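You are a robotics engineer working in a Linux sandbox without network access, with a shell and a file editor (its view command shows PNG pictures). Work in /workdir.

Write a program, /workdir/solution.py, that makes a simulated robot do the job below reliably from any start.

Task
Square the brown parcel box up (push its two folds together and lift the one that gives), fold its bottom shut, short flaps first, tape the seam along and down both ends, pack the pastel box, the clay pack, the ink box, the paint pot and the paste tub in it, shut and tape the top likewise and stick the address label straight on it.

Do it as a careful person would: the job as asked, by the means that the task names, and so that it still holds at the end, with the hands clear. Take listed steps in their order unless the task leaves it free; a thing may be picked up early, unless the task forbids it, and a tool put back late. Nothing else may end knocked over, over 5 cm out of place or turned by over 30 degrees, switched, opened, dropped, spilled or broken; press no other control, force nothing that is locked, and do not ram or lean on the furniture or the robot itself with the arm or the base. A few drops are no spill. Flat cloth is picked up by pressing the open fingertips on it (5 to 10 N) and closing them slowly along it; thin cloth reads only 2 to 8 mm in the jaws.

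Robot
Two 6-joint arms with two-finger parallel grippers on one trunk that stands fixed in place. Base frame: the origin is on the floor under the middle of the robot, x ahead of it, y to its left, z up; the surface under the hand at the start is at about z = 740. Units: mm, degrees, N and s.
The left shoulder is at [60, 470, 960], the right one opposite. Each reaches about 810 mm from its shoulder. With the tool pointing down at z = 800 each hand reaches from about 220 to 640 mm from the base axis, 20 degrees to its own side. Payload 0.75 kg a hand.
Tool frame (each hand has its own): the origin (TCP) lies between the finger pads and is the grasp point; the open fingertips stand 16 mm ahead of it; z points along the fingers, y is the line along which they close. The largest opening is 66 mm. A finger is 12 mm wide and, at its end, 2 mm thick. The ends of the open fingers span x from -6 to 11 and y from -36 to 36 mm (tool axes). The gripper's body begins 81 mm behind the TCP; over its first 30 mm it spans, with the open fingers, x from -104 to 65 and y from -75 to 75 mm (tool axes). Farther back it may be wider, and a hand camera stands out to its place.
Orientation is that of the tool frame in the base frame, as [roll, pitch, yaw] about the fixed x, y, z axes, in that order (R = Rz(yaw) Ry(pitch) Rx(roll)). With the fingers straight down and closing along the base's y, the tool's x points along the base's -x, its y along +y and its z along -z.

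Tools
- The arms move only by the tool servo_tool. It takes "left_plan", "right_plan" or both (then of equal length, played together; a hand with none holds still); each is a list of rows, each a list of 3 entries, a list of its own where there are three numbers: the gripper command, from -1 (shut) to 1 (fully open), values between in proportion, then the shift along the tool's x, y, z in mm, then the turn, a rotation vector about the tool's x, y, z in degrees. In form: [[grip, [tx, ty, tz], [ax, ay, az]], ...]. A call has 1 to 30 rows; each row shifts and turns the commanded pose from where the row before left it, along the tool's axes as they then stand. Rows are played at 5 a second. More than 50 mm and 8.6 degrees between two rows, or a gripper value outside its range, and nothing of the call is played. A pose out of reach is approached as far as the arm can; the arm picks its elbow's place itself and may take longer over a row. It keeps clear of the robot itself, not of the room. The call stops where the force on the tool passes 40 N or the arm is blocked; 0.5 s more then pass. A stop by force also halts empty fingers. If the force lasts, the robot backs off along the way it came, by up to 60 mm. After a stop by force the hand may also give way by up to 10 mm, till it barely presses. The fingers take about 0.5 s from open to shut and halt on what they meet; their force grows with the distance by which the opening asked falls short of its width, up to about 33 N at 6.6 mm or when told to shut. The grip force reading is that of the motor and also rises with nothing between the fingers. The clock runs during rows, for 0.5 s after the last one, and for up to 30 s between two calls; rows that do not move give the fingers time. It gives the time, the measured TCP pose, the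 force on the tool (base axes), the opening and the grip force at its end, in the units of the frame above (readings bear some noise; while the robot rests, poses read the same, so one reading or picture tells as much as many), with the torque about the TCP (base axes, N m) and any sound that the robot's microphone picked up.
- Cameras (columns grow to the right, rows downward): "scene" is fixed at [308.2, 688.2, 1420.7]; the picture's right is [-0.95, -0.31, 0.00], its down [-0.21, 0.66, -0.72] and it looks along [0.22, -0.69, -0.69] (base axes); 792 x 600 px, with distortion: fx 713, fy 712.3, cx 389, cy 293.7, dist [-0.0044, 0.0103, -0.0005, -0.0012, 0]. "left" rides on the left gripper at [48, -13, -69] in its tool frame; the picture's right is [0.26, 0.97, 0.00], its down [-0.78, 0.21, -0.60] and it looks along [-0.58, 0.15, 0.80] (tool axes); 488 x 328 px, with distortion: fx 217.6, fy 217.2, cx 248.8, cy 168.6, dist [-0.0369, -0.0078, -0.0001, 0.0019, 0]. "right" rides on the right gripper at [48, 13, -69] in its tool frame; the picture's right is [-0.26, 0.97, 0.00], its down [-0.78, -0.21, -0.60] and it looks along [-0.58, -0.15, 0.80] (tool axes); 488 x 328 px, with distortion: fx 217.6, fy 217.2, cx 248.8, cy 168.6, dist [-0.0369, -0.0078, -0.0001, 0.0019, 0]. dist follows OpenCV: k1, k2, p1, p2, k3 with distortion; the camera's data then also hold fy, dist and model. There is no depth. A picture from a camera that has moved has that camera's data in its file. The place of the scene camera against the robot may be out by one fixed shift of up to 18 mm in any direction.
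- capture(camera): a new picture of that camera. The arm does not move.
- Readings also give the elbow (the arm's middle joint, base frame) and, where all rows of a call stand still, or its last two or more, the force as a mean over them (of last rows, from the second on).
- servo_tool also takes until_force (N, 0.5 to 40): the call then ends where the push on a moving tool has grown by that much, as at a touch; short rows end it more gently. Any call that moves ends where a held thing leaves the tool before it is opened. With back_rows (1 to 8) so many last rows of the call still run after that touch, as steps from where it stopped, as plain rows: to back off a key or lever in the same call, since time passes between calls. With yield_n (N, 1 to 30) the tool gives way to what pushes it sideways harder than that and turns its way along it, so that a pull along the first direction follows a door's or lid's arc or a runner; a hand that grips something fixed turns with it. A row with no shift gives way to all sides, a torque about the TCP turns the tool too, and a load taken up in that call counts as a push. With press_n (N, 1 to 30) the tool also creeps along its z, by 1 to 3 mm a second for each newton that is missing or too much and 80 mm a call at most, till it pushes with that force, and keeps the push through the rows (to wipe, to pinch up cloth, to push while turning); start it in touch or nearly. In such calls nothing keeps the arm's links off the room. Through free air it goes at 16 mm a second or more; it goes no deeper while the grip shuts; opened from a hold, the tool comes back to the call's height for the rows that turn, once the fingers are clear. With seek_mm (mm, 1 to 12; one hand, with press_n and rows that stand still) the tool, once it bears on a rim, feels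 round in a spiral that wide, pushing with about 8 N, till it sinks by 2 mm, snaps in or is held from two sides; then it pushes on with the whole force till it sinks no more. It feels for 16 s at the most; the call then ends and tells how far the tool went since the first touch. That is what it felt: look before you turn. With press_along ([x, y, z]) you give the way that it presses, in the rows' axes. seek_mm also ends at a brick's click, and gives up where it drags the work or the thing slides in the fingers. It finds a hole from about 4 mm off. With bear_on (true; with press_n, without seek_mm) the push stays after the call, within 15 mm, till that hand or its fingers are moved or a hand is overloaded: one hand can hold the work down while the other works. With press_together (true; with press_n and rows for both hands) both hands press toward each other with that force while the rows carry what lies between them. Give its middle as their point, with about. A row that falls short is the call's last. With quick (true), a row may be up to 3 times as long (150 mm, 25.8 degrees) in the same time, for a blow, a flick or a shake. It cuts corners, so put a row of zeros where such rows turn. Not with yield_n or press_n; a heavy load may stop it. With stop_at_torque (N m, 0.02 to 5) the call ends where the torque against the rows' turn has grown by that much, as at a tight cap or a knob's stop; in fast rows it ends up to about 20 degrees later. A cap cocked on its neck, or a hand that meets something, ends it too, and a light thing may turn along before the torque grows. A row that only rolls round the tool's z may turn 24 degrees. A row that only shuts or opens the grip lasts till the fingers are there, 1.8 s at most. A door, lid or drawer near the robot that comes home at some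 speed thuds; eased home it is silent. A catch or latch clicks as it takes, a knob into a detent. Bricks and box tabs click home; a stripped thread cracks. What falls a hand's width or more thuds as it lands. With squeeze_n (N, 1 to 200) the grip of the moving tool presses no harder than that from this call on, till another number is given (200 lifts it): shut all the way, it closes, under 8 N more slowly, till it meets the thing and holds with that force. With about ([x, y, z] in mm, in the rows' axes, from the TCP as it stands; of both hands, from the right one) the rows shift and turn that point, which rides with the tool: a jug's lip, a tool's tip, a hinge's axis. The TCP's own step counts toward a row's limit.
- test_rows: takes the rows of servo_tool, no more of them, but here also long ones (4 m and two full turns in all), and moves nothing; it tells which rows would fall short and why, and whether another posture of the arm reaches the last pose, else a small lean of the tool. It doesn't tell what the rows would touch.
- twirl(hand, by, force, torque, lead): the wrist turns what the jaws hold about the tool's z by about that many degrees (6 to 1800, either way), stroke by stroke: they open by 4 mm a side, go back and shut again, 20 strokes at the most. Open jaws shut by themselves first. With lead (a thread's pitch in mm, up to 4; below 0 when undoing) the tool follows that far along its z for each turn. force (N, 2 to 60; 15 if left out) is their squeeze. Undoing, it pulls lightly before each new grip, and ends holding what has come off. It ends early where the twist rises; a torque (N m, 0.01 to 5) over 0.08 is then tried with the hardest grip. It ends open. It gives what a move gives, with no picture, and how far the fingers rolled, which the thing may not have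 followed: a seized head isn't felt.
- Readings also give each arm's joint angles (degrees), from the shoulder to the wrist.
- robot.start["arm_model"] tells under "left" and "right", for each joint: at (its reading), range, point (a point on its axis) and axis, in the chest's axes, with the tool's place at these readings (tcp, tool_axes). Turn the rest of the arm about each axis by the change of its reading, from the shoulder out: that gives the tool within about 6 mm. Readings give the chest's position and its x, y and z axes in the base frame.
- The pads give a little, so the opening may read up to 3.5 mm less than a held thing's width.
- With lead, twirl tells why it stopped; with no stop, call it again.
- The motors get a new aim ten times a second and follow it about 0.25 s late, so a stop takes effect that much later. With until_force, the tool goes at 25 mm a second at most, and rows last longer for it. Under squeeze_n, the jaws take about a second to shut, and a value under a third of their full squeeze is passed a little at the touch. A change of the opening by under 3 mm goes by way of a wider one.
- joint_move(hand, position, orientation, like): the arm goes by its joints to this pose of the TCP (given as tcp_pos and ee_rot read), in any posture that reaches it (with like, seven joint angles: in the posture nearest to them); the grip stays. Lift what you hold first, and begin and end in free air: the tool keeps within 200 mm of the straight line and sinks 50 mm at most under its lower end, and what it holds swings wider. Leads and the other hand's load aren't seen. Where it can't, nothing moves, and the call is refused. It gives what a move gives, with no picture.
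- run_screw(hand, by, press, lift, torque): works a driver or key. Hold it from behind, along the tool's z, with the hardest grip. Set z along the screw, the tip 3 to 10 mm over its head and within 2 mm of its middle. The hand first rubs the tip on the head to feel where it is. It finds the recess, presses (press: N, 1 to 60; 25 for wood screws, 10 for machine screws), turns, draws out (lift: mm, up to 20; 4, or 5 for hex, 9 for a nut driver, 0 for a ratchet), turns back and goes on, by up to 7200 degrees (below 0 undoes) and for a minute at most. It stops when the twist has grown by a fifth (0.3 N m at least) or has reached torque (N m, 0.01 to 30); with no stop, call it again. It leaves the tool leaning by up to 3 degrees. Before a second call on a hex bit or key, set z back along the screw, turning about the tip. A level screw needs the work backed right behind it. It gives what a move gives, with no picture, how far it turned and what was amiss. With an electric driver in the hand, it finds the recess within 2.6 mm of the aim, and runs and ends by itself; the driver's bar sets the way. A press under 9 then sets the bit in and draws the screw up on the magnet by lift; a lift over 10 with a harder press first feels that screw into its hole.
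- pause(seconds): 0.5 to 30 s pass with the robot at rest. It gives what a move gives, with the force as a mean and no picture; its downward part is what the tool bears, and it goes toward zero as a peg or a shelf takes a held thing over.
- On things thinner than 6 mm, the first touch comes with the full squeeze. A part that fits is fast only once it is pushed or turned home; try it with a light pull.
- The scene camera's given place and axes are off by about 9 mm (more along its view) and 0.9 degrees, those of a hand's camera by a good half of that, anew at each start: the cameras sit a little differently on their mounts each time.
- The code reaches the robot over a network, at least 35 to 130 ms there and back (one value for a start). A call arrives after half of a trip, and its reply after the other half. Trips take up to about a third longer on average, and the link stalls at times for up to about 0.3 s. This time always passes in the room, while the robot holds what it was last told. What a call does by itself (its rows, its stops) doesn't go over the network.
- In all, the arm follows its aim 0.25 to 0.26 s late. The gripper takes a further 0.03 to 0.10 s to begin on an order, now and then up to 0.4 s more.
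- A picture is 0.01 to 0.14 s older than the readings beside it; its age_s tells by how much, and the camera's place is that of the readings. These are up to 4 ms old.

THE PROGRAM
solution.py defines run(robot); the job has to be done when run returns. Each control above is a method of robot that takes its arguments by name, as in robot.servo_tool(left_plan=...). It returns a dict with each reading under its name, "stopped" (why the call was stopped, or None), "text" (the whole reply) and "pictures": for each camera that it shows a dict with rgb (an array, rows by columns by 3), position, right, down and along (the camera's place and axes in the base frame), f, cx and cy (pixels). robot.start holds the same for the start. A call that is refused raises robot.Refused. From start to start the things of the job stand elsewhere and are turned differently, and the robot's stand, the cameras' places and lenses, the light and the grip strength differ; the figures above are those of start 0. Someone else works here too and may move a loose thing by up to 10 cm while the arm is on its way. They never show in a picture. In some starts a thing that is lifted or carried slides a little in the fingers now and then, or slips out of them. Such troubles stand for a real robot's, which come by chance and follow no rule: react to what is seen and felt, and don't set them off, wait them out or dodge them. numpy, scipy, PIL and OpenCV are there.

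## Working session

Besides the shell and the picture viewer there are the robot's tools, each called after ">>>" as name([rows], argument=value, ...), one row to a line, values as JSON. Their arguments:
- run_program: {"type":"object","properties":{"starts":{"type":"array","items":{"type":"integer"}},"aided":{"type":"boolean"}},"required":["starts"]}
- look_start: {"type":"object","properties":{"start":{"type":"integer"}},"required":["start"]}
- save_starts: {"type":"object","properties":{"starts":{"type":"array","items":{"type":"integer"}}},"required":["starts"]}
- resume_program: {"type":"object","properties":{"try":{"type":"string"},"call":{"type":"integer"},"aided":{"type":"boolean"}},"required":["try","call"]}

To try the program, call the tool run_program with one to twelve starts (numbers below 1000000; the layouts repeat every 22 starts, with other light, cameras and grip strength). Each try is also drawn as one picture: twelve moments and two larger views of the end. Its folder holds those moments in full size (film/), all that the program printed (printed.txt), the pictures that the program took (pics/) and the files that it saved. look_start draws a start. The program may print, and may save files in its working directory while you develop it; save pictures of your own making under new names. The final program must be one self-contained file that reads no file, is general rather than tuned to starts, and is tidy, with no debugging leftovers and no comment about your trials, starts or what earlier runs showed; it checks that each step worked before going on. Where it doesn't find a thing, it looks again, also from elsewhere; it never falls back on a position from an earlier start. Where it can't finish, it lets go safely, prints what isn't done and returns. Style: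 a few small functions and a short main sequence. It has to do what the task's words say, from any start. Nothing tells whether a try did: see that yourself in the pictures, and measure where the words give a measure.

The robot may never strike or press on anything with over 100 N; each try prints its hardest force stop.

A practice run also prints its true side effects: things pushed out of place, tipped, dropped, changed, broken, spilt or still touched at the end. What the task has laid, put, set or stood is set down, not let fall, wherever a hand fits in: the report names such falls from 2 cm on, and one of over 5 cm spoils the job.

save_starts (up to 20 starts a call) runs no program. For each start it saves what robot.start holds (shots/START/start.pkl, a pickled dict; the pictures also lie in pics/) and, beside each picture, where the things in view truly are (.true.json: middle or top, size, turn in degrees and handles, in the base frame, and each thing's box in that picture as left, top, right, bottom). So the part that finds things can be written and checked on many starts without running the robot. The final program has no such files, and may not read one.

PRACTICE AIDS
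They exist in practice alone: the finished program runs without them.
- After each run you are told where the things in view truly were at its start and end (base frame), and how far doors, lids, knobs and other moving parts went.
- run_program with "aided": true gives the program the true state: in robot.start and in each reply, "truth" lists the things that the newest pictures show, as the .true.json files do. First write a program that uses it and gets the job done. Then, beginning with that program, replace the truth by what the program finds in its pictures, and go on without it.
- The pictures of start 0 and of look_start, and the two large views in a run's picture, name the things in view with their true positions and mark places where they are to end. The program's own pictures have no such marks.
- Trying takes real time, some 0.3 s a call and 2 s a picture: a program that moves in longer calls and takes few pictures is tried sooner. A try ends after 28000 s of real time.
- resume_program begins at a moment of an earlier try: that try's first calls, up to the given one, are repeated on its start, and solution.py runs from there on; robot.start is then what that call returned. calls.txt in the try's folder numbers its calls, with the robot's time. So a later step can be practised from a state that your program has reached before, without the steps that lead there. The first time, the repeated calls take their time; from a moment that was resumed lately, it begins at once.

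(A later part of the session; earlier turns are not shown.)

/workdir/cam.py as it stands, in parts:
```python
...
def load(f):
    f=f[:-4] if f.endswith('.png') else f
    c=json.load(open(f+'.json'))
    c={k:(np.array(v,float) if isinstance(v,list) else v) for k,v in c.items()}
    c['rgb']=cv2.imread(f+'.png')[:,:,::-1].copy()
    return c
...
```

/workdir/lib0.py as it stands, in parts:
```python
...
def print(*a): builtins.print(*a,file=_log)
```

```bash
cd /workdir; cat src/b_vision.py src/c_models.py
```

```text
# ---------------------------------------------------------------- seeing

def ramp(value, low, high):
    return np.clip((value - low) / (high - low), 0, 1)


# How much a pixel is of a colour, from log(red / green), log(green / blue) and its relative brightness.
COLOURS = {
    "purple": lambda a, b, light: ramp(b, -.1, -.35) * ramp(a, 0, .15),
    "green": lambda a, b, light: ramp(a, -.15, -.45) * ramp(b, .12, .3),
    "red": lambda a, b, light: ramp(a - b, .1, .5) * ramp(a, .35, .6) * ramp(b, -.3, -.1),
    "yellow": lambda a, b, light: ramp(b - a, .3, .6) * ramp(a, -.05, .1),
    "orange": lambda a, b, light: ramp(b, .5, .8) * ramp(a, .25, .4),
    "white": lambda a, b, light: ramp(a + b, .65, .4) * ramp(light, .5, .9),
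    "black": lambda a, b, light: ramp(light, .42, .2),
    "dark": lambda a, b, light: ramp(np.log(light), -.5, -1.3),
}
PRINTED = ("purple", "green", "dark")


def fingers(p, R, width, length=1):
    """The two fingers as wedges, length times 36 mm back from their tips."""
    tips = np.array([(x, y, FINGERTIP) for x in (7.5, -2) for y in (.4, 2.2)])
    roots = np.array([(x, y, -20) for x in (16, -12.3) for y in (2.7, 14.7)])
    wedge = np.vstack([tips, tips + length * (roots - tips)]) + width / 2 * Y
    return [p + wedge * (1, side, 1) @ R.T for side in (-1, 1)]


class View:
    """One undistorted picture, with the camera's place and maps of its edges."""

    def __init__(self, picture, camera):
        self.camera = camera
        self.f, self.c = vec(picture["f"], picture["fy"]), vec(picture["cx"], picture["cy"])
        K = np.array([[self.f[0], 0, self.c[0]], [0, self.f[1], self.c[1]], [0, 0, 1]])
        self.rgb = cv2.undistort(np.asarray(picture["rgb"]), K, vec(*picture["dist"]))
        self.eye = vec(*picture["position"])
        self.R = np.array([picture["right"], picture["down"], picture["along"]], float).T
        self.fix = np.zeros(6)      # shift and turn from the camera's given place to its true one
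        self.log = np.log(self.rgb.astype(np.float32) + 8)
        self.covered = np.ones(self.rgb.shape[:2], np.uint8)
        self.covered[4:-4, 4:-4] = 0
        self.maps = {}

    def local(self, points, fix=None):
        fix = self.fix if fix is None else fix
        return (points - self.eye - fix[:3]) @ turn(fix[3:]) @ self.R

    def pixels(self, local):
        return local[..., :2] / np.maximum(local[..., 2:], 5) * self.f + self.c

    def ground(self, pixel, z):
        ray = turn(self.fix[3:]) @ self.R @ np.append((pixel - self.c) / self.f, 1)
        eye = self.eye + self.fix[:3]
        return eye + ray * (z - eye[2]) / min(ray[2], -.05)

    def cover(self, pixels):
        hull = cv2.convexHull(np.clip(pixels, -3000, 3000).astype(np.int32))
        cv2.fillConvexPoly(self.covered, hull, 1)
        cv2.polylines(self.covered, [hull], True, 1, 10)

    def blobs(self, colour, z, centre, within):
        """Where the largest patches of a colour lie, if they are at height z."""
        patches = ((self.mask(colour) > .5) & (self.covered == 0)).astype(np.uint8)
        _, _, stats, middles = cv2.connectedComponentsWithStats(cv2.morphologyEx(patches, cv2.MORPH_CLOSE, np.ones((5, 5))))
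        spots = [self.ground(middles[k], z)[:2] for k in 1 + np.argsort(-stats[1:, 4]) if stats[k, 4] > 100]
        return [spot for spot in spots if np.hypot(*(spot - centre[:2])) < within][:3]

    def colours(self, points):
        """Logarithms of red, green and blue at these points; not a number where they are hidden."""
        at = cell(self.covered, self.pixels(self.local(np.array(points))))
        return np.where(self.covered[at][:, None], np.nan, cv2.blur(self.log, (3, 3))[at])

    def mask(self, colour):
        red, green, blue = cv2.split(cv2.GaussianBlur(self.log, (0, 0), .8))
        light = np.exp(np.maximum(red, np.maximum(green, blue)))
        mask = COLOURS[colour](red - green, green - blue, light / float(np.percentile(light[::4, ::4], 85))).astype(np.float32)
        letter = cv2.getStructuringElement(cv2.MORPH_ELLIPSE, (11, 11))
        return cv2.morphologyEx(mask, cv2.MORPH_CLOSE, letter) if colour in PRINTED else mask

    def edges(self, colour):
        """Edge strength every 15 degrees: of a colour's border, or with no colour of any step or dark line."""
        if colour not in self.maps:
            grey, blind = cv2.transform(self.log, np.ones((1, 3)) / 3), self.covered > 0
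            image = self.mask(colour) if colour else cv2.transform(self.log, np.array([[1 / 3] * 3, [2, 0, -2], [3, -3, 0]]))
            slopes = [cv2.Sobel(cv2.GaussianBlur(image, (0, 0), .7), -1, *way, scale=.33) for way in ((1, 0), (0, 1))]
            bends = [cv2.Sobel(cv2.GaussianBlur(grey, (0, 0), .7), -1, *way, scale=.8) for way in ((2, 0), (1, 1), (0, 2))]
            maps = []
            for angle in range(0, 180, 15):
                c, s = cos(angle), sin(angle)
                line = np.zeros((11, 11), np.float32)
                line[tuple(np.rint(5 + np.outer((s, c), np.arange(-5, 6) / max(abs(s), abs(c)))).astype(int))] = 1 / 11
                edge = cv2.filter2D(cv2.addWeighted(slopes[0], -s, slopes[1], c, 0), -1, line)
                if not colour:
                    valley = cv2.filter2D(s * s * bends[0] - 2 * s * c * bends[1] + c * c * bends[2], -1, line)
                    edge = np.maximum(np.sqrt(cv2.transform(edge * edge, np.ones((1, 3)))), valley)
                maps.append(edge)
            if colour:
                maps, half = [np.maximum(side * edge, 0) for side in (1, -1) for edge in maps], .35
            else:
                maps, half = [np.maximum(edge - .6 * maps[k - 6], 0) for k, edge in enumerate(maps)], .09
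                robot = (self.mask("black") > .1) & (self.log[..., 0] - self.log[..., 2] < .35)
                robot = cv2.morphologyEx(robot.astype(np.uint8), cv2.MORPH_OPEN, np.ones((9, 9)))
                blind |= cv2.dilate(robot, np.ones((9, 9))) > 0
            self.maps[colour] = np.array([edge / (edge + half) * ~blind for edge in maps]), blind
        return self.maps[colour]


# A model gives convex groups of points for some numbers; their outlines are what is matched.
Model = namedtuple("Model", "groups colour chance good")
Match = namedtuple("Match", "x cov score quality seen")


def outline(view, groups, fix):
    """Weights that cut the visible outlines into short pieces: pieces = weights @ all points."""
    points, rows, first = view.local(np.vstack(groups), fix), [], 0
    pick = np.eye(len(points))
    for group in groups:
        own = np.arange(first, first + len(group))
        first += len(group)
        ring = own if len(own) <= 4 else own[cv2.convexHull(view.pixels(points[own]).astype(np.float32),
                                                            returnPoints=False).ravel()]
        for i, j in zip(ring, np.roll(ring, -1)[:len(ring) - (len(ring) == 2)]):
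            size = .06 * np.linalg.norm(points[i] + points[j]) / 2
            cuts = np.linspace(0, 1, 1 + max(1, round(np.linalg.norm(points[i] - points[j]) / size)))[:, None]
            cuts = pick[i] * (1 - cuts) + pick[j] * cuts
            rows += zip(cuts, cuts[1:])
    weights = np.array(rows)
    middles = weights.mean(1) @ points
    keep = middles[:, 2] > 25
    for quad in (view.local(group, fix) for group in groups if len(group) == 4):
        a, b = quad[1] - quad[0], quad[3] - quad[0]
        axes = np.linalg.inv([a, b, unit(np.cross(a, b))])
        eye, ends = -quad[0] @ axes, (middles - quad[0]) @ axes
        behind = ends[:, 2] * np.sign(eye[2]) < -2.5
        through = eye + (ends - eye) * (abs(eye[2]) / (abs(eye[2]) + np.abs(ends[:, 2:])))
        keep &= ~(behind & (np.abs(through[:, :2] - .5) < .505).all(1))
    return weights[keep]


def linearise(view, model, x, weights):
    """The pieces in the camera's axes, and how they move with the model's and the camera's numbers."""
    def pieces(x):
        return weights @ view.local(np.vstack(model.groups(*x[:-6])), x[-6:])
    base = pieces(x)
    return base, np.array([pieces(x + .05 * e) - base for e in np.eye(len(x))]) / .05


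def directions(view, pieces, maps):
    along = np.diff(view.pixels(pieces), axis=1)[:, 0] + 1e-9
    bins = np.rint(np.degrees(np.arctan2(along[:, 1], along[:, 0])) / 15).astype(int) % len(maps)
    return bins, along[:, ::-1] * (-1, 1) / np.linalg.norm(along, axis=1)[:, None]


def cell(image, pixels):
    rows, columns = image.shape[-2:]
    pixels = np.rint(pixels).astype(np.int32)
    return np.clip(pixels[..., 1], 0, rows - 1), np.clip(pixels[..., 0], 0, columns - 1)


def polish(view, model, x, mean, cov):
    """Draw the outline onto the nearest edges, weighed against what was known before."""
    maps, blind = view.edges(model.colour)
    known = np.linalg.inv(cov)
    for round_, radius in enumerate((8, 6, 4, 3, 2, 2)):
        if round_ % 3 == 0:
            weights = outline(view, model.groups(*x[:-6]), x[-6:])
            if len(weights) < 4:
                return Match(x, cov, -1, 0, 0)
        pieces, slopes = linearise(view, model, x, weights)
        bins, normals = directions(view, pieces, maps)
        middles, steps = view.pixels(pieces.mean(1)), np.arange(-radius, radius + .1, .5)
        J = ((view.pixels(pieces.mean(1) + .05 * slopes.mean(2)) - middles) * normals).sum(2).T / .05
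        probe = middles[:, None] + steps[:, None] * normals[:, None]
        strength = map_coordinates(maps, [bins[:, None] + 0 * steps, probe[..., 1], probe[..., 0]], order=1)
        pull = strength ** 4 * np.exp(-1.5 * (steps / radius) ** 2) + 1e-9
        pull *= np.abs(steps - steps[pull.argmax(1), None]) <= 1.5
        offset, seen = pull @ steps / pull.sum(1), ~blind[cell(blind, middles)]
        trust = seen * ramp(strength.max(1), .15, .55) ** 2 / (1 + (2.5 * offset / radius) ** 2) / max(1.5, radius / 2) ** 2
        information = known + J.T * trust @ J
        x = x + np.linalg.solve(information, J.T @ (trust * offset) + known @ (mean - x))
    on_edge = strength[seen][:, np.abs(steps) <= 1].max(1)
    score = (on_edge - model.chance).sum() - .1 * (x - mean) @ known @ (x - mean)
    return Match(x, np.linalg.inv(information), score, on_edge.sum() / max(seen.sum(), 1), seen.sum())


def match(view, model, means, cov):
    """The best fit of a model near any of the means (its own numbers, then the camera's six)."""
    maps, blind = view.edges(model.colour)
    wide = np.array([((cv2.blur(cv2.dilate(edge, np.ones((5, 5))), (5, 5)) - model.chance) * ~blind)[::2, ::2] for edge in maps])
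    draws = np.random.default_rng(0).normal(size=(2000, len(cov))) * np.linspace(0, 1, 2000)[:, None] ** .2
    steps, starts = draws @ np.linalg.cholesky(cov).T, []
    for mean in means:
        weights = outline(view, model.groups(*mean[:-6]), mean[-6:])
        pieces, slopes = linearise(view, model, mean, weights[::1 + len(weights) // 110])
        middles = np.concatenate([view.pixels(pieces.mean(1) + np.tensordot(some, slopes.mean(2), 1)).astype(np.float32)
                                  for some in np.split(steps, 50)])
        scores = wide[(directions(view, pieces, maps)[0], *cell(wide, middles / 2))].sum(1) - .1 * (draws ** 2).sum(1)
        for _ in range(4 if len(pieces) else 0):
            best = scores.argmax()
            starts.append((scores[best] * len(weights) / len(pieces), mean + steps[best], mean))
            scores[np.abs(middles[:, ::5] - middles[best, ::5]).mean((1, 2)) < 3] = -np.inf
    starts = sorted(starts, key=lambda start: -start[0])[:5]
    fits = [(polish(view, model, x, mean, cov), mean) for _, x, mean in starts]
    return max(fits, key=lambda fit: fit[0].score, default=(Match(means[0], cov, -1, 0, 0), means[0]))


# What is learnt about each arm (joint offsets, shift of its foot, shift and turn of its camera) and the scene camera.
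ARM_DOUBT = (.5, .7, .7, 2, 2, 2, 7, 7, 7, 3, 3, 3, .35, .35, .35)
SLOTS = {"left": slice(0, 15), "right": slice(15, 30), "scene": slice(30, 36)}
PLAY = np.diag(vec(1, 1, 1, .25, .25, .25) ** 2)


class Eyes:
    """Finds things in pictures, and learns from each find where the arms and cameras truly are."""

    def __init__(self, arms):
        self.arms = arms
        self.state, self.cov = np.zeros(36), np.diag(vec(*ARM_DOUBT, *ARM_DOUBT, 12, 12, 12, .6, .6, .6) ** 2)
        for hand in HANDS:
            p = vec(420, -SIDE[hand] * 120, 850)
            link = np.zeros((3, 36))
            link[:, SLOTS[hand]][:, :9] = np.hstack([jacobian(hand, inverse(hand, p, DOWN), p)[:3], np.eye(3)])
            self.cov = np.linalg.inv(np.linalg.inv(self.cov) + link.T @ link / 5 ** 2)

    def snap(self, camera, cover=True):
        view = View(self.arms.robot.capture(camera=camera)["pictures"][camera], camera)
        link = np.eye(6)
        if camera in HANDS:
            p, R = self.arms.read(camera)
            link = np.hstack([jacobian(camera, inverse(camera, p, R), view.eye), np.eye(6, 3), block_diag(R, R)])
            mount = block_diag(R, R) @ self.state[SLOTS[camera]][9:]
            for finger in fingers(p, R, self.arms.width(camera), 2.1) if cover else ():
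                view.cover(view.pixels(view.local(finger, mount)))
        view.link = np.zeros((6, 36))
        view.link[:, SLOTS[camera]] = link
        view.fix, view.play = view.link @ self.state[:36], PLAY
        return view

    def learn_mount(self, hand):
        """Where the camera sits on the hand, from where it shows the open fingers."""
        view = self.snap(hand, cover=False)
        view.link[:, SLOTS[hand]][:, :9] = 0
        view.play = PLAY / 100
        shape = fingers(*self.arms.read(hand), self.arms.width(hand))
        return self.fit(view, Model(lambda: shape, "black", .2, .36), [()], ()) is not None

    def believe(self, state, cov):
        self.state, self.cov = state.copy(), cov
        for hand, arm in self.arms.arm.items():
            arm.offsets, arm.shift = np.split(state[SLOTS[hand]][:9].copy(), [6])

    def forget(self, doubt=()):
        """Drop the thing last followed, and make room for another with this doubt."""
        self.state = np.append(self.state[:36], np.zeros(len(doubt)))
        self.cov = block_diag(self.cov[:36, :36], *np.square(doubt))

    def fit(self, view, model, guesses=None, doubt=None, least=12):
        """Find a model near one of the guesses, or with none the thing last found. Gives its numbers or None."""
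        if guesses is not None:
            self.forget(doubt)
        count = len(self.state) - 36
        link = np.roll(block_diag(view.link, np.eye(count)), count, axis=0)
        cov = link @ self.cov @ link.T + block_diag(np.zeros((count, count)), view.play)
        means = [np.append(guess, view.link @ self.state[:36]) for guess in ([self.state[36:]] if guesses is None else guesses)]
        if not means:
            return None
        found, mean = match(view, model, means, cov)
        self.last = found
        if found.quality < model.good or found.seen < least:
            return None
        gain = self.cov @ link.T @ np.linalg.inv(cov)
        self.state[36:] = mean[:-6]
        self.believe(self.state + gain @ (found.x - mean), self.cov - gain @ (cov - found.cov) @ gain.T)
        view.fix = found.x[-6:]
        return self.state[36:].copy()

    def locate(self, views, model, guesses, doubt, agree=2, least=12):
        """Find a model in at least so many of the views. Gives its numbers or None."""
        state, cov = self.state, self.cov
        for first in views[:len(views) - agree + 1]:
            if self.fit(first, model, guesses(first) if callable(guesses) else guesses, doubt, least) is not None:
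                if 1 + sum(self.fit(view, model) is not None for view in views if view is not first) >= agree:
                    return self.state[36:].copy()
            self.believe(state, cov)
        return None


# ---------------------------------------------------------------- the things

def cuboid(length, width, low, high, x=0, y=0):
    return np.array([(x + i * length / 2, y + j * width / 2, z) for i in (-1, 1) for j in (-1, 1) for z in (low, high)])


def drum(diameter, low, high, x=0, y=0):
    return np.array([(x + diameter / 2 * cos(a), y + diameter / 2 * sin(a), z)
                     for a in range(0, 360, 24) for z in (low, high)])


def on_table(*groups):
    return lambda *pose: Place(*pose).carry(groups)


def flat_lines(short=123, long=126, hinge=42, long_hinge=46, left=111, crease=-50, right=-270, rise=0):
    """Edges and creases of the flat box, from the middle of its lower long wall."""
    lines = [((-long, left, 6), (long, left, 6)), ((-long, right, 9), (long, right, 9)),
             ((-long, crease, 12 + rise), (long, crease, 12 + rise))]
    lines += [((side * x, left, 7), (side * x, crease, 12 + rise)) for side in (-1, 1) for x in (short, hinge)]
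    return lines + [((side * x, crease, 12 + rise), (side * x, right, 11)) for side in (-1, 1) for x in (long, long_hinge)]


FLAT_BOX = Model(on_table(*flat_lines()), None, .25, .38)

ON_END = np.array([-Z, X, -Y]).T    # turns the lying box so that its bottom flaps point up


def tube(angle, low=-126, high=126):
    """Walls and creases of the box about its middle, its walls meeting at this angle."""
    corners = [(i * 111.7 + k * 81.7 * cos(angle), k * 81.7 * sin(angle)) for i, k in ((1, 1), (-1, 1), (-1, -1), (1, -1))]
    groups = []
    for a, b, end in zip(corners, corners[1:] + corners[:1], (126, 122.5) * 2):
        groups.append([(*a, max(low, -end)), (*b, max(low, -end)), (*b, min(high, end)), (*a, min(high, end))])
        groups += [[(*a, z), (*b, z)] for z in (80 - end, end - 80) if low + 10 < z < high - 10]
    return [np.array(group) for group in groups]


def lying_middle(angle):
    return vec(0, -81.7 * cos(angle), 1.7 + 81.7 * sin(angle))


def lying(x, y, yaw, angle):
    return Place(x, y, yaw).carry([group @ ON_END + lying_middle(angle) for group in tube(angle)])


def standing(x, y, yaw, angle):
    return Place(x, y, yaw).carry([group + 126 * Z for group in tube(angle)])


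def lid(z, *seams):
    """The shut flaps, and lines along them."""
    return [cuboid(226, 166, z, z)[[0, 2, 6, 4]], *([(-113, v, z), (113, v, z)] for v in seams)]


BOTTOM, TOP = 176, 95       # heights of the shut flaps: standing on its open top, and shut all round
LYING_BOX = Model(lying, None, .25, .38)
STANDING_BOX = Model(standing, None, .25, .38)
UPTURNED_BOX = Model(on_table(*(126 * Z - group for group in tube(90, -48)), *lid(BOTTOM, -24, 24)), None, .25, .38)
OPEN_BOX = Model(on_table(*(group + 48 * Z for group in tube(90, -48))), None, .25, .38)
PARCEL = Model(on_table(*(group + 48 * Z for group in tube(90, -48, 46)), *lid(TOP, -24, 24)), None, .25, .38)

TRAY = 6    # height of the tray's floor
Good = namedtuple("Good", "name size model symmetry depth spot tool")


def good(name, colour, size, lid, depth, spot, tool):
    """Depth of the grip, spot in the box, and the tool's heading and pitch there."""
    shape = drum(size[0], TRAY + size[2] - lid, TRAY + size[2]) if lid else cuboid(*size[:2], TRAY, TRAY + size[2])
    symmetry = 15 if lid else 90 if size[0] == size[1] else 180
    return Good(name, size, Model(on_table(shape), colour, .2, .38), symmetry, depth, spot, tool)


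GOODS = (good("pastel box", "purple", (100, 52, 22), 0, 12, (-16, -13), (133, 20)),
         good("clay pack", "green", (85, 40, 28), 0, 14, (59, 31), (-137, 28)),
         good("ink box", "dark", (42, 42, 55), 0, 16, (73, -44), (136, 36)),
         good("paint pot", "red", (40, 40, 46), 12, 16, (-74, 47), (-46, 36)),
         good("paste tub", "yellow", (46, 46, 36), 12, 14, (-74, -43), (44, 33)))

LABEL = Model(on_table(cuboid(114, 76, 75, 75.2)), "white", .2, .45)
STUCK_LABEL = Model(on_table(cuboid(114, 76, TOP, TOP + .2)), "white", .2, .45)
GUN = Model(on_table(drum(72, 55.8, 56, 37, 10.3), cuboid(127, 20.5, 16.5, 41.5, -87.5, -17)), "red", .2, .45)
```

```bash
cd /workdir; cat sl.sh pk.py mont.py t6.py e.py; ls runs | tail -30; for s in 44 46 48 49 51 53 54 56 58 59 61 64; do echo "--$s"; grep -E "NOTE tape|PRINT|EXC|^== tape" runs/091_start$s/log.txt | cut -c1-170; done
```

```text
#!/bin/bash
# sl.sh run from-pattern [to-pattern]: short log
sed -n "/$2/,/${3:-NEVER}/p" runs/$1/log.txt | sed 's/| box/|/; s/ t90//' | sed "${X:-s/ [a-z][a-z]-\?[0-9]\+//g}" | cut -c1-${W:-150}
# pk.py run n n n : writes v/p<n>.jpg of raw pictures
from dev import *
for n in sys.argv[2:]:
    d=pickle.load(open(f'runs/{sys.argv[1]}/ov/{int(n):03d}.pkl','rb'));cv2.imwrite(f'v/p{n}.jpg',cv2.imdecode(d['pic']['rgb'],1))
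import sys,cv2,numpy as np,glob,os
# mont.py out cols scale files...
out,cols,sc=sys.argv[1],int(sys.argv[2]),float(sys.argv[3])
ims=[]
for f in sys.argv[4:]:
    crop=None
    if ':' in f: f,c=f.split(':'); crop=[int(x) for x in c.split(',')]
    im=cv2.imread(f)
    if crop: im=im[crop[1]:crop[3],crop[0]:crop[2]]
    im=cv2.resize(im,None,fx=sc,fy=sc,interpolation=cv2.INTER_CUBIC if sc>1 else cv2.INTER_AREA)
    cv2.putText(im,os.path.basename(f)[:-4],(4,14),0,0.5,(0,255,255),1)
    ims.append(im)
H=max(i.shape[0] for i in ims);W=max(i.shape[1] for i in ims)
rows=-(-len(ims)//cols)
M=np.zeros((rows*H,cols*W,3),np.uint8)
for k,i in enumerate(ims): M[k//cols*H:k//cols*H+i.shape[0],k%cols*W:k%cols*W+i.shape[1]]=i
cv2.imwrite(out,M)
from t3 import *
k=0
for run in sys.argv[1:]:
  for f in sorted(glob.glob(f'runs/{run}/ov/*.pkl')):
    if 'tape_shows' not in pickle.load(open(f,'rb'))['where']: continue
    d,a,v=load(f);box=d['box'];top=B.TOP if d['T']['box']['centre'][2]<800 else B.BOTTOM;s=B.SIDE[d['cam']];im=v.rgb[:,:,::-1].copy()
    for z in (8,16,24,32,40):
        P=[box(s*114,w,top-z) for w in(-52,-9,9,52)];c=v.colours(P);print(f[5:],z,I(np.nan_to_num(100*(c[:,1]-c[:,2]))),I(np.nan_to_num(100*(c[:,1]-c[0,1])))) if z in(16,32) else 0
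        for p in v.pixels(v.local(np.array(P))): cv2.circle(im,tuple(I(p).tolist()),1,(0,255,0),-1)
    cv2.imwrite(f'v/e{k}.png',im);k+=1
def sub(f,a,b,n=None):
    f=f if '/' in f or f.endswith('.py') else next(__import__('glob').iglob(f'/workdir/src/{f}_*.py'))
    s=open(f).read();assert a in s,(f,a);open(f,'w').write(s.replace(a,b))
def cut(f,a,z,b):
    """replace from a up to (not including) z"""
    f=f if '/' in f or f.endswith('.py') else next(__import__('glob').iglob(f'/workdir/src/{f}_*.py'))
    s=open(f).read();i=s.index(a);j=s.index(z,i+1) if z else len(s);open(f,'w').write(s[:i]+b+s[j:])
086_start8
086_start9
087_start0
088_start1
088_start13
088_start16
088_start3
088_start8
088_start9
089_start13
089_start3
089_start9
090_start14
090_start17
090_start20
090_start3
090_start4
090_start8
091_start44
091_start46
091_start48
091_start49
091_start51
091_start53
091_start54
091_start56
091_start58
091_start59
091_start61
091_start64
--44
== tape_bottom #118 real 533
 NOTE tape [61. 60. 60. 60. 57. 60. 60. 59. 59. 60. 63. 56. 27.] [[60] [64]]
 PRINT Letting go to look again: stopped in row 4 (left hand): the held thing left the tool; the commanded pose is now the measured one.
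 PRINT Letting go to look again: the paint pot is no longer where it was.
 PRINT Letting go to look again: stopped in row 2 (left hand): the held thing left the tool; the commanded pose is now the measured one.
 PRINT Letting go to look again: the paste tub does not reach the floor of the box.
== tape_top #503 real 1549
 NOTE tape [60. 60. 61. 58. 60. 60. 60. 58. 56. 58. 59. 52. 27.] [[88] [88]]
--46
== tape_bottom #135 real 560
 NOTE tape [61. 61. 60. 60. 59. 60. 57. 59. 58. 59. 63. 63. 18.] [[40] [60]]
== tape_top #412 real 1334
 NOTE tape [60. 59. 61. 56. 60. 60. 57. 56. 56. 58. 58. 51. 22.] [[88] [88]]
--48
== tape_bottom #136 real 583
 PRINT Letting go to look again: the tape did not sound like one piece.
 PRINT Letting go to look again: the right hand cannot reach [234. 258. 1066.].
 PRINT Letting go to look again: I cannot find the tape gun.
 PRINT Letting go to look again: I cannot find the tape gun.
 PRINT Letting go to look again: I cannot find the tape gun.
 PRINT Letting go to look again: I cannot find the tape gun.
EXC Trouble('I cannot get hold of the tape gun') ['tape_bottom:1347' 'tape_seam:1329']
--49
== tape_bottom #137 real 614
 NOTE tape [61. 58. 60. 58. 57. 59. 59. 56. 59. 59. 61. 63. 33.] [[64] [56]]
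== tape_top #406 real 1374
 NOTE tape [59. 58. 59. 57. 61. 60. 56. 57. 57. 55. 56. 57. 27.] [[88] [88]]
--51
== tape_bottom #138 real 614
 PRINT Letting go to look again: stopped in row 13 (right hand): the arm was blocked; the commanded pose is now the measured one.
 PRINT Letting go to look again: I cannot see the tape on the gun's roller.
EXC Trouble('stopped in row 2 (right hand): the force on the tool passed its limit at 40 N (the readings are from after the stop); the commanded pose is now the measured 
--53
== tape_bottom #134 real 585
 PRINT Letting go to look again: the tape did not sound like one piece.
 PRINT Letting go to look again: the tape did not sound like one piece.
 PRINT Letting go to look again: the tape did not sound like one piece.
EXC Trouble('the tape does not stick from end to end') ['tape_bottom:1347' 'tape_seam:1336']
--54
== tape_bottom #138 real 599
 NOTE tape [58. 57. 59. 57. 56. 58. 58. 57. 58. 58. 63. 58. 26.] [[60] [64]]
== tape_top #415 real 1363
 PRINT Letting go to look again: stopped in row 3 (right hand): the force on the tool passed its limit at 40 N (the readings are from after the stop); the commanded pose 
EXC Trouble('stopped in row 5 (right hand): the force on the tool passed its limit at 40 N (the readings are from after the stop); the commanded pose is now the measured 
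--56
== tape_bottom #135 real 568
 NOTE tape [56. 58. 59. 58. 57. 57. 57. 56. 56. 57. 58. 59. 20.] [[60] [64]]
 PRINT Letting go to look again: the pastel box is no longer where it was.
== tape_top #436 real 1383
 PRINT Letting go to look again: stopped in row 4 (right hand): the force on the tool passed its limit at 40 N (the readings are from after the stop); the commanded pose 
 NOTE tape [57. 59. 59. 58. 59. 55. 57. 55. 55. 56. 55. 54. 27.] [[88] [88]]
--58
== tape_bottom #116 real 559
 NOTE tape [61. 59. 61. 60. 59. 61. 60. 58. 58. 61. 61. 59. 15.] [[60] [64]]
== tape_top #389 real 1298
 PRINT Letting go to look again: the tape did not sound like one piece.
 PRINT Letting go to look again: the tape did not sound like one piece.
 NOTE tape [59. 59. 59. 58. 61. 59. 60. 58. 60. 59. 58. -0. 23.] [[88] [88]]
EXC Trouble('the tape does not stick from end to end') ['tape_top:1358' 'tape_seam:1336']
--59
== tape_bottom #135 real 616
 NOTE tape [57. 56. 57. 58. 57. 58. 57. 55. 56. 56. 59. 54. 26.] [[60] [68]]
== tape_top #423 real 1452
 NOTE tape [57. 58. 56. 57. 59. 57. 57. 56. 56. 54. 56. 49. 29.] [[88] [88]]
--61
== tape_bottom #134 real 579
 NOTE tape [58. 58. 59. 59. 59. 58. 57. 57. 57. 58. 61. 0. 23.] [[] [60]]
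 PRINT Letting go to look again: stopped in row 3 (right hand): the force on the tool passed its limit at 40 N (the readings are from after the stop); the commanded pose 
 PRINT Letting go to look again: I cannot find the tape gun.
 PRINT Letting go to look again: I cannot find the tape gun.
 PRINT Letting go to look again: I cannot find the tape gun.
 PRINT Letting go to look again: I cannot find the tape gun.
EXC Trouble('I cannot get hold of the tape gun') ['tape_bottom:1347' 'tape_seam:1329']
--64
== tape_bottom #135 real 563
 NOTE tape [61. 59. 59. 57. 57. 58. 59. 57. 56. 57. 60. -0. 19.] [[20] [60]]
 NOTE tape [61. 60. 58. 57. 57. 59. 57. 55. 57. 57. 59. 1. 23.] [[20] [64]]
 NOTE tape [61. 59. 57. 57. 58. 57. 57. 56. 56. 57. 58. 1. 21.] [[20] [60]]
EXC Trouble('the tape does not stick from end to end') ['tape_bottom:1347' 'tape_seam:1336']
```

```bash
cd /workdir; for s in 44 64; do echo "--$s"; sed -n '/^== tape_bottom/,/NOTE tape/p' runs/091_start$s/log.txt | cut -c1-130 | sed 's/ t[0-9]* w/ w/; s/; the commanded.*//' | head -90; done
```

```text
--44
== tape_bottom #118 real 533
 fit model #119 left ok q0.83 n52 s30 x[410.8 -58.6 -37.9] err[1.1 2. 0.1] 0.1s
#120 look:2 t242 r:[468 -425 963] e[0 1 1] F[2 0 1] w66 | box[460 3 866] y142 t90 bb90 fb90 lb90 lw89 rb90
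 fit GUN #122 right ok q0.71 n33 s17 x[501.1 -422.1 -4.9] err[-0.9 -2.1 0.1] 0.1s
#123 take_gun:4 t250 r:[445 -429 929] e[0 1 -2] F[-3 -1 0] w66 | box[460 2 866] y142 t90 bb90 fb90 lb90 lw89 rb90
#124 take_gun:4 t253 r:[433 -432 917] e[0 1 -2] F[-3 -1 0] w66 | box[460 2 866] y142 t90 bb90 fb90 lb90 lw89 rb90
#125 take_gun:5 t254 r:[437 -432 858] e[0 2 -1] F[-4 0 0] w66 | box[460 2 866] y142 t90 bb90 fb90 lb90 lw89 rb90
#126 take_gun:6 t255 r:[439 -434 859] e[1 0 0] F[-4 0 0] w66 | box[460 2 866] y142 t90 bb90 fb90 lb90 lw89 rb90
 fit GUN #127 right ok q0.68 n30 s14 x[501.2 -422.9 -5.2] err[-0.8 -2.9 -0.2] 0.1s
#128 take_gun:12 t258 r:[454 -433 748] e[-1 3 0] F[-4 -1 2] w66 | box[460 2 866] y142 t90 bb90 fb90 lb90 lw89 rb90
#129 take_gun:13 t259 r:[457 -435 748] e[1 1 0] F[3 0 -3] w66 | box[460 2 866] y142 t90 bb90 fb90 lb90 lw89 rb90
#130 take_gun:14 t260 r:[457 -435 749] e[1 1 1] F[5 0 0] w22 | box[460 2 866] y142 t90 bb90 fb90 lb90 lw89 rb90
#131 take_gun:18 t264 r:[532 -442 930] e[-2 1 -6] F[-6 -1 -4] w22 | box[460 2 866] y142 t90 bb90 fb90 lb90 lw89 rb90
#132 take_gun:19 t267 r:[487 -440 998] e[-3 -1 -8] F[7 2 -3] w22 | box[460 2 866] y142 t90 bb90 fb90 lb90 lw89 rb90
#133 run_tape:3 w22 RO[169 -50 70] ld[0 0 0] gun[237 -46 214] foot52 t92
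#134 run_tape:6 w22 RO[138 2 21] ld[0 0 0] gun[185 9 174] foot19 t91
 fit orange #135 left ok q0.49 n24 s7 x[49.8 -8.8 -1.9] err[1.2 52.8 36.1] 0.0s
#136 run_tape:6 w22 RO[139 -1 27] ld[1 -1 2] gun[185 0 172] foot17 t89
 fit orange #137 left ok q0.54 n26 s9 x[49.7 -14.4 -2.3] err[1. 47.2 35.7] 0.0s
#138 up_the_far_end:2 w22 RO[140 0 -46] ld[1 -1 0] gun[200 0 87] foot-73 t89
#139 up_the_far_end:3 w22 RO[131 -1 -49] ld[1 -1 0] gun[191 0 84] foot-75 t89
#140 up_the_far_end:4 w22 l:[386 -37 918] e[6 3 9] F[2 -4 14] w50 RO[129 -3 -48] ld[-1 0 2] gun[187 -1 86] foot-73 t89
 #141 heard: rip
#141 up_the_far_end:7 w23 RO[110 3 -37] ld[0 -3 3] gun[182 3 93] foot-63 t90
#142 up_the_far_end:7 w23 RO[109 0 -44] ld[0 -4 -2] gun[179 -2 87] foot-69 t90
#143 up_the_far_end:7 w23 RO[109 -3 -38] ld[0 -4 -3] gun[177 -2 95] foot-60 t90
 #144 heard: rip
#144 up_the_far_end:7 w23 RO[108 1 -20] ld[0 -2 -1] gun[176 0 112] foot-43 t90
 #145 heard: rip
#145 up_the_far_end:10 w23 RO[108 1 -10] ld[0 -3 -2] gun[176 0 122] foot-33 t90
#146 up_the_far_end:10 w23 RO[108 0 -5] ld[0 -3 -4] gun[176 0 127] foot-28 t90
#147 up_the_far_end:11 w22 RO[99 -3 21] ld[0 -3 -2] gun[160 -2 153] foot-7 t89
 #148 heard: rip
#148 up_the_far_end:13 w22 l:[387 -36 918] e[7 4 10] F[4 -2 11] w50 RO[97 2 14] ld[0 2 0] gun[154 1 147] foot-12 t89
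 #149 heard: rip
#149 along_the_seam:5 w22 RO[94 -1 14] ld[0 4 0] gun[143 0 150] foot-5 t89
 #150 heard: rip
#150 along_the_seam:5 w22 RO[71 -2 14] ld[-4 5 0] gun[110 2 153] foot-4 t88
 #151 heard: rip
#151 along_the_seam:5 w22 RO[47 -1 14] ld[-7 6 0] gun[83 2 154] foot-4 t88
#152 along_the_seam:7 t299 l:[420 -1 959] e[2 0 4] F[-6 5 -1] w33 RO[43 0 14] ld[-8 6 0] gun[78 2 154] foot-4 t88
#153 along_the_seam:8 t302 l:[420 -1 924] e[3 0 6] F[1 -1 22] w32 RO[42 0 14] ld[-8 6 0] gun[78 2 154] foot-4 t88
 #154 heard: rip
#154 along_the_seam:11 w22 RO[9 2 13] ld[-8 6 0] gun[33 5 157] foot-5 t89
 #155 heard: rip
#155 along_the_seam:11 w22 RO[-20 1 13] ld[-8 5 0] gun[2 4 157] foot-5 t89
 #156 heard: rip
#156 along_the_seam:11 w22 RO[-48 3 13] ld[-8 5 0] gun[-25 5 157] foot-5 t89
 #157 heard: rip
#157 along_the_seam:11 w22 RO[-77 1 13] ld[-9 3 0] gun[-55 4 157] foot-5 t89
 #158 heard: rip
#158 along_the_seam:11 w22 RO[-98 1 13] ld[-9 2 0] gun[-75 4 157] foot-5 t89
#159 along_the_seam:14 w22 RO[-131 3 8] ld[-9 2 0] gun[-118 5 154] foot-10 t89
#160 down_the_near_end:3 w22 RO[-131 6 14] ld[0 0 0] gun[-212 4 138] foot-8 t92
#161 down_the_near_end:5 w22 RO[-131 6 3] ld[0 0 0] gun[-224 4 117] foot-20 t92
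#162 down_the_near_end:5 w22 RO[-130 4 -8] ld[-1 -4 -8] gun[-224 2 105] foot-31 t92
#163 down_the_near_end:6 w22 l:[419 -1 924] e[2 1 5] F[0 -2 19] w32 RO[-128 3 -12] ld[-3 -6 -10] gun[-221 -2 103] foot-36 t93
 #164 heard: rip
#164 down_the_near_end:7 w23 RO[-118 1 5] ld[0 -7 -9] gun[-215 -3 112] foot-32 t94
#165 down_the_near_end:10 w24 RO[-114 2 -6] ld[0 -8 -18] gun[-213 -4 96] foot-49 t95
 #166 heard: rip
#166 down_the_near_end:10 w24 RO[-112 1 -23] ld[0 -9 -20] gun[-211 -8 79] foot-68 t97
#167 down_the_near_end:10 w24 RO[-110 1 -36] ld[0 -10 -20] gun[-211 -9 65] foot-83 t97
 #168 heard: snap
#168 cut_off:4 w24 RO[-107 1 -38] ld[0 -10 -20] gun[-194 -9 74] foot-82 t96
#169 cut_off:4 w24 RO[-107 1 -39] ld[0 -11 -19] gun[-183 -9 81] foot-80 t95
#170 cut_off:8 w23 l:[420 0 924] e[3 1 5] F[0 0 22] w32 RO[-166 6 -20] ld[0 0 0] gun[-196 3 119] foot-48 t92
#171 cut_off:9 w22 l:[327 267 989] e[1 -4 1] F[4 -1 0] w33 RO[4 -148 70] ld[0 0 0] gun[46 -150 206] foot50 t88
#172 return_gun:2 w22 RO[429 -205 -15] ld[0 0 0] gun[313 -222 65] foot-43 t33
#173 return_gun:3 w22 RO[436 -196 -120] ld[0 0 0] gun[320 -214 -41] foot-149 t33
#174 return_gun:5 t346 r:[449 -431 753] e[-1 4 2] F[1 -1 1] w22 | box[458 11 866] y142 t90 fb90 lw89 rb90
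#175 return_gun:6 t347 r:[450 -430 752] e[0 5 1] F[-1 0 1] w66 | box[458 11 866] y142 t90 fb90 lw89 rb90
#176 return_gun:8 t349 r:[420 -431 950] e[0 2 0] F[1 0 -2] w66 | box[458 11 866] y142 t90 bb90 fb90 lb90 lw89 rb90
#177 look:2 t356 l:[356 113 1050] e[1 0 2] F[3 -2 -1] w66 r:[358 -236 1015] e[0 1 1] F[4 1 1] w66 | box[458 11 866] y142 t90 bb90 
#178 look:2 t358 l:[361 101 1052] e[1 1 1] F[4 -2 -1] w66 r:[358 -216 1052] e[-1 1 1] F[4 1 0] w66 | box[458 11 866] y142 t90 bb90
 fit UPTURNED_BOX #180 left ok q0.76 n157 s81 x[404.2 -51.9 -38.4] err[-2.5 0.7 -0.4] 0.1s
 fit UPTURNED_BOX #181 right ok q0.84 n127 s75 x[403.1 -53.4 -38.6] err[-3.5 -0.9 -0.6] 0.1s
#182 tape_shows:6 t361 l:[298 90 978] e[3 -2 1] F[0 -1 3] w66 r:[511 -198 979] e[1 1 2] F[-5 -1 0] w66 | box[458 11 866] y142 t90 
 NOTE tape [61. 60. 60. 60. 57. 60. 60. 59. 59. 60. 63. 56. 27.] [[60] [64]]
--64
== tape_bottom #135 real 563
 fit model #136 left ok q0.76 n49 s24 x[417.6 -60.9 -38.7] err[3.9 -1.9 1.3] 0.1s
#137 look:2 t272 r:[467 -340 962] e[1 3 0] F[0 0 2] w66 | box[467 3 866] y140 t90 bb90 fb90 lb90 lw89 rb90
 fit GUN #139 right ok q0.71 n36 s18 x[499.8 -338.3 3.6] err[-1.2 -0.3 1.6] 0.1s
#140 take_gun:4 t274 r:[434 -357 920] e[0 2 1] F[-3 -2 -1] w66 | box[467 2 866] y140 t90 bb90 fb90 lb90 lw89 rb90
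#141 take_gun:5 t276 r:[439 -357 859] e[0 2 0] F[-5 -2 0] w66 | box[467 2 866] y140 t90 bb90 fb90 lb90 lw89 rb90
#142 take_gun:6 t277 r:[439 -359 859] e[1 0 0] F[-4 -2 0] w66 | box[467 2 866] y140 t90 bb90 fb90 lb90 lw89 rb90
 fit GUN #143 right ok q0.69 n31 s15 x[499.5 -336.4 3.6] err[-1.5 1.6 1.6] 0.0s
#144 take_gun:12 t280 r:[458 -352 750] e[1 4 2] F[-3 -1 3] w66 | box[466 2 866] y140 t90 bb90 fb90 lb90 lw89 rb90
#145 take_gun:13 t281 r:[456 -354 748] e[0 2 0] F[2 1 1] w66 | box[466 2 866] y140 t90 bb90 fb90 lb90 lw89 rb90
#146 take_gun:13 t282 r:[456 -356 748] e[0 0 0] F[5 2 -3] w66 | box[466 2 866] y140 t90 bb90 fb90 lb90 lw89 rb90
#147 take_gun:14 t283 r:[456 -356 748] e[0 0 0] F[4 1 -1] w22 | box[466 2 866] y140 t90 bb90 fb90 lb90 lw89 rb90
#148 take_gun:18 t287 r:[534 -350 931] e[0 1 -5] F[-7 -1 -6] w22 | box[466 2 866] y140 t90 bb90 fb90 lb90 lw89 rb90
#149 take_gun:19 t290 r:[491 -354 999] e[0 0 -7] F[6 2 -2] w22 | box[466 2 866] y140 t90 bb90 fb90 lb90 lw89 rb90
#150 run_tape:3 w22 RO[168 -48 70] ld[0 0 0] gun[238 -50 213] foot50 t90
#151 run_tape:6 w22 RO[135 3 22] ld[0 0 0] gun[184 1 173] foot18 t90
 fit orange #152 left ok q0.46 n26 s6 x[46.8 -13. -1. ] err[-5.8 46.9 39. ] 0.0s
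#153 run_tape:6 w22 RO[141 1 23] ld[2 -2 1] gun[190 -1 161] foot6 t90
 fit orange #154 left ok q0.49 n26 s7 x[46.7 -15.4 -1.6] err[-5.9 44.4 38.4] 0.0s
#155 up_the_far_end:2 w22 RO[140 -1 -42] ld[1 -2 2] gun[204 -4 88] foot-72 t90
#156 up_the_far_end:3 w22 RO[126 -1 -49] ld[1 -2 -1] gun[190 -4 82] foot-79 t90
#157 up_the_far_end:4 w22 l:[390 -38 917] e[7 3 9] F[-1 2 19] w50 RO[126 -3 -48] ld[1 -1 1] gun[187 -6 83] foot-76 t90
 #158 heard: rip
#158 up_the_far_end:7 w23 RO[110 0 -40] ld[0 -4 3] gun[183 -4 88] foot-70 t90
#159 up_the_far_end:7 w23 RO[106 2 -43] ld[0 -3 -1] gun[179 -5 86] foot-71 t91
#160 up_the_far_end:7 w23 RO[106 -3 -38] ld[0 -5 -3] gun[178 -6 92] foot-64 t90
 #161 heard: rip
#161 up_the_far_end:7 w23 RO[106 -2 -23] ld[0 -3 -1] gun[178 -5 106] foot-50 t91
 #162 heard: rip
#162 up_the_far_end:10 w23 RO[106 0 -10] ld[0 -2 0] gun[177 -4 119] foot-37 t91
#163 up_the_far_end:10 w23 RO[106 0 -3] ld[0 -2 -1] gun[177 -4 127] foot-29 t91
#164 up_the_far_end:11 w22 RO[98 -1 22] ld[0 -2 -1] gun[163 -4 151] foot-8 t90
 #165 heard: rip
#165 up_the_far_end:13 w22 l:[390 -38 917] e[6 3 9] F[1 -1 18] w50 RO[95 3 15] ld[0 2 0] gun[155 -3 146] foot-13 t90
#166 along_the_seam:5 w22 RO[94 0 16] ld[0 4 0] gun[146 -2 149] foot-7 t89
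 #167 heard: rip
#167 along_the_seam:5 w22 RO[70 -1 16] ld[-4 4 0] gun[113 -2 152] foot-3 t89
 #168 heard: rip
#168 along_the_seam:5 w22 RO[46 0 17] ld[-7 5 0] gun[84 -1 153] foot-4 t89
#169 along_the_seam:7 t323 l:[428 -4 959] e[2 -1 4] F[-6 4 -1] w33 RO[40 0 17] ld[-8 5 0] gun[81 -1 153] foot-3 t89
#170 along_the_seam:8 t325 l:[429 -3 924] e[4 1 6] F[-1 0 23] w32 RO[40 0 17] ld[-8 5 0] gun[80 -1 153] foot-3 t89
 #171 heard: rip
#171 along_the_seam:11 w22 RO[8 2 17] ld[-8 5 0] gun[35 0 156] foot-4 t90
 #172 heard: rip
#172 along_the_seam:11 w22 RO[-20 0 18] ld[-7 4 0] gun[7 -1 156] foot-4 t89
 #173 heard: rip
#173 along_the_seam:11 w22 RO[-48 3 18] ld[-7 4 0] gun[-22 1 157] foot-5 t89
 #174 heard: rip
#174 along_the_seam:11 w22 RO[-77 0 18] ld[-8 3 0] gun[-52 -1 157] foot-5 t89
 #175 heard: rip
#175 along_the_seam:11 w22 RO[-98 0 18] ld[-8 3 0] gun[-71 0 156] foot-5 t89
#176 along_the_seam:14 w22 RO[-132 1 10] ld[-8 2 0] gun[-115 0 150] foot-13 t90
#177 down_the_near_end:3 w22 RO[-133 7 17] ld[0 0 0] gun[-207 2 133] foot-13 t92
#178 down_the_near_end:5 w22 RO[-138 8 7] ld[0 0 0] gun[-224 2 115] foot-23 t92
#179 down_the_near_end:5 w22 RO[-138 4 -4] ld[1 -5 -8] gun[-225 -2 103] foot-35 t92
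#180 down_the_near_end:6 w22 l:[429 -2 924] e[5 3 5] F[-1 0 19] w32 RO[-135 1 -8] ld[2 -7 -9] gun[-220 -9 100] foot-41 t93
#181 down_the_near_end:7 w22 RO[-128 1 6] ld[0 -8 -8] gun[-218 -9 108] foot-36 t94
 #182 heard: rip
#182 down_the_near_end:10 w23 RO[-123 3 0] ld[0 -8 -16] gun[-218 -11 96] foot-49 t95
#183 down_the_near_end:10 w23 RO[-121 1 -17] ld[0 -10 -19] gun[-217 -14 79] foot-67 t95
#184 down_the_near_end:10 w23 RO[-121 1 -31] ld[0 -11 -20] gun[-215 -15 66] foot-81 t95
 #185 heard: snap
#185 cut_off:4 w23 RO[-118 1 -35] ld[0 -11 -20] gun[-201 -16 73] foot-82 t93
#186 cut_off:4 w23 RO[-118 0 -36] ld[0 -12 -18] gun[-187 -17 81] foot-79 t92
#187 cut_off:8 w23 l:[430 -1 924] e[5 3 6] F[-1 -1 21] w32 RO[-168 8 -18] ld[0 0 0] gun[-194 -5 116] foot-51 t87
#188 cut_off:9 w22 l:[327 269 991] e[2 -1 3] F[4 -1 0] w34 RO[4 -148 68] ld[0 0 0] gun[48 -152 200] foot43 t90
#189 return_gun:2 w22 RO[368 -107 -3] ld[0 0 0] gun[259 -151 69] foot-37 t31
#190 return_gun:3 w22 RO[372 -96 -107] ld[0 0 0] gun[264 -141 -35] foot-141 t31
#191 return_gun:5 t371 r:[450 -352 754] e[-1 5 2] F[3 0 0] w22 | box[467 11 866] y140 t90 lb90 lw89 rb90
#192 return_gun:6 t372 r:[449 -351 753] e[-1 6 2] F[0 1 2] w66 | box[467 11 866] y140 t90 lb90 lw89 rb90
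#193 return_gun:8 t374 r:[420 -356 950] e[-1 2 1] F[0 0 -3] w66 | box[467 11 866] y140 t90 bb90 lb90 lw89 rb90
#194 look:2 t381 l:[363 115 1047] e[4 1 1] F[5 -1 -1] w66 r:[353 -228 1009] e[-1 0 0] F[5 0 1] w66 | box[467 11 866] y140 t90 bb90
#195 look:2 t384 l:[369 99 1052] e[3 1 1] F[3 -2 -1] w66 r:[365 -221 1049] e[-1 -1 -2] F[4 1 -1] w66 | box[467 11 866] y140 t90 bb
 fit UPTURNED_BOX #197 left ok q0.74 n159 s77 x[409.7 -47.4 -39.8] err[-3.9 3.5 0.2] 0.1s
 fit UPTURNED_BOX #198 right ok q0.83 n126 s73 x[409.8 -48.4 -39.8] err[-3.8 2.4 0.2] 0.1s
#199 tape_shows:6 t387 l:[309 100 978] e[4 1 1] F[1 0 2] w66 r:[511 -194 977] e[-2 3 -1] F[-6 0 0] w66 | box[467 11 866] y140 t90 
 NOTE tape [61. 59. 59. 57. 57. 58. 59. 57. 56. 57. 60. -0. 19.] [[20] [60]]
```

```bash
cd /workdir; python3 t6.py 091_start64 091_start61 091_start58 091_start44 >/dev/null; ls v/e*.png; python3 mont.py v/a.png 3 1 v/e0.png v/e2.png v/e4.png v/e6.png v/e10.png v/e12.png; ls runs/091_start64 runs/091_start64/film
```

```text
v/e0.png
v/e1.png
v/e10.png
v/e11.png
v/e12.png
v/e13.png
v/e14.png
v/e15.png
v/e2.png
v/e3.png
v/e4.png
v/e5.png
v/e6.png
v/e7.png
v/e8.png
v/e9.png
runs/091_start64:
calls.txt
film
film.png
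fold_bottom.pkl
log.txt
make_room.pkl
open_up.pkl
ov
pics
printed.txt
solution.py
square_up.pkl
stand_on_end.pkl
survey.pkl
tape_bottom.pkl

runs/091_start64/film:
00_0s.png
01_31s.png
02_64s.png
03_96s.png
04_126s.png
05_168s.png
06_213s.png
07_272s.png
08_343s.png
09_451s.png
10_566s.png
11_656s.png
```

View /workdir/v/a.png

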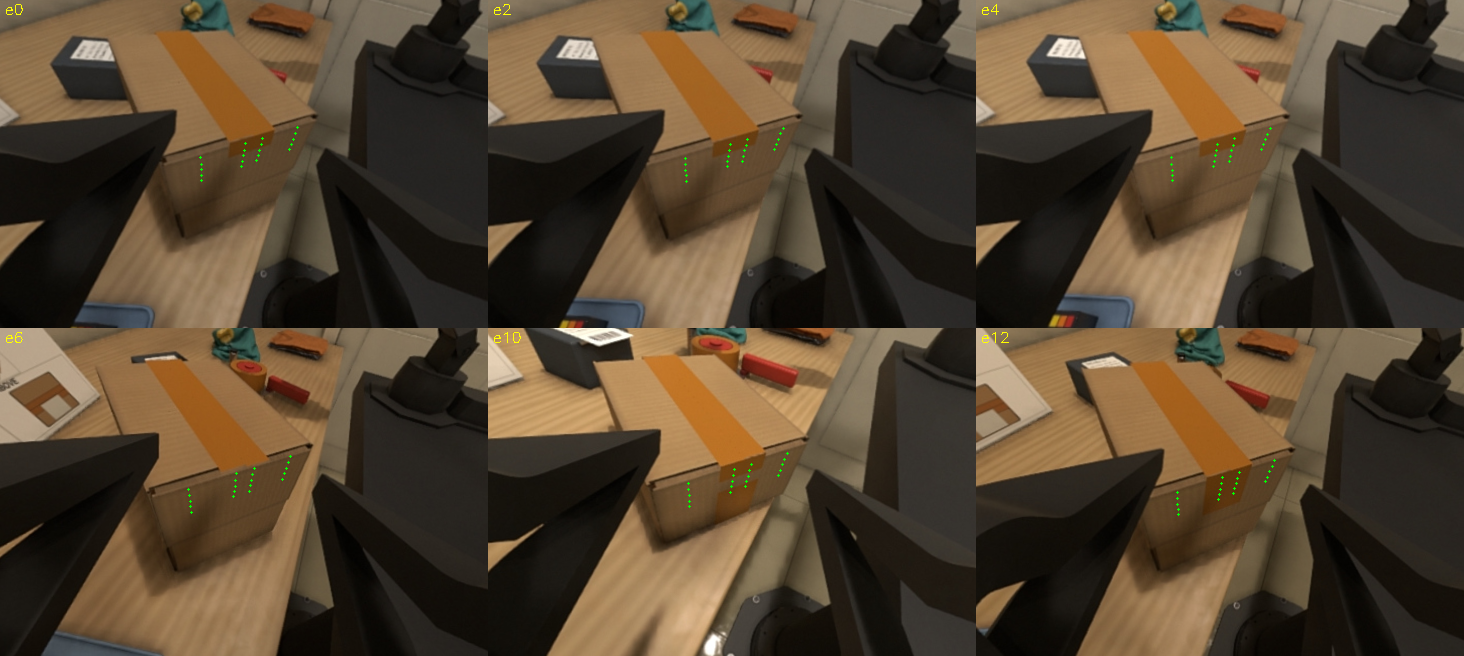

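```bash
cd /workdir; python3 - <<'E'
import pickle,dev
d=pickle.load(open('runs/091_start64/ov/154.pkl','rb'))
for k,v in d['T'].items():
    if 'tape' in k or k=='box': print(k,v)
E
python3 pk.py 091_start64 139 143 152 154; python3 mont.py v/a.png 2 1.5 v/p139.jpg v/p143.jpg v/p154.jpg runs/091_start64/ov/154_orange.jpg; grep -n "" runs/091_start64/calls.txt | sed -n '178,190p' | cut -c1-200
```

```text
box {'name': 'brown parcel box', 'centre': [466.0, 2.0, 866.0], 'size': [220.0, 91.0, 4.0], 'yaw': 140.0, 'tilt': 90, 'foot_top_z': [821.0, 912.0]}
red tape gun {'name': 'red tape gun', 'centre': [565.0, -182.0, 1077.0], 'size': [307.0, 125.0, 58.0], 'yaw': 135.0, 'tilt': 90, 'foot_top_z': [921.0, 1232.0], 'handles': [[554.0, -172.0, 1170.0]]}
178:178 344.9 s servo_tool
179:179 345.9 s servo_tool
180:180 347.1 s servo_tool
181:181 348.5 s servo_tool
182:182 349.8 s servo_tool
183:183 351.4 s servo_tool
184:184 352.8 s servo_tool
185:185 354.2 s servo_tool
186:186 355.6 s servo_tool
187:187 358.5 s servo_tool
188:188 361.7 s servo_tool
189:189 366.2 s servo_tool
190:190 367.4 s servo_tool
```

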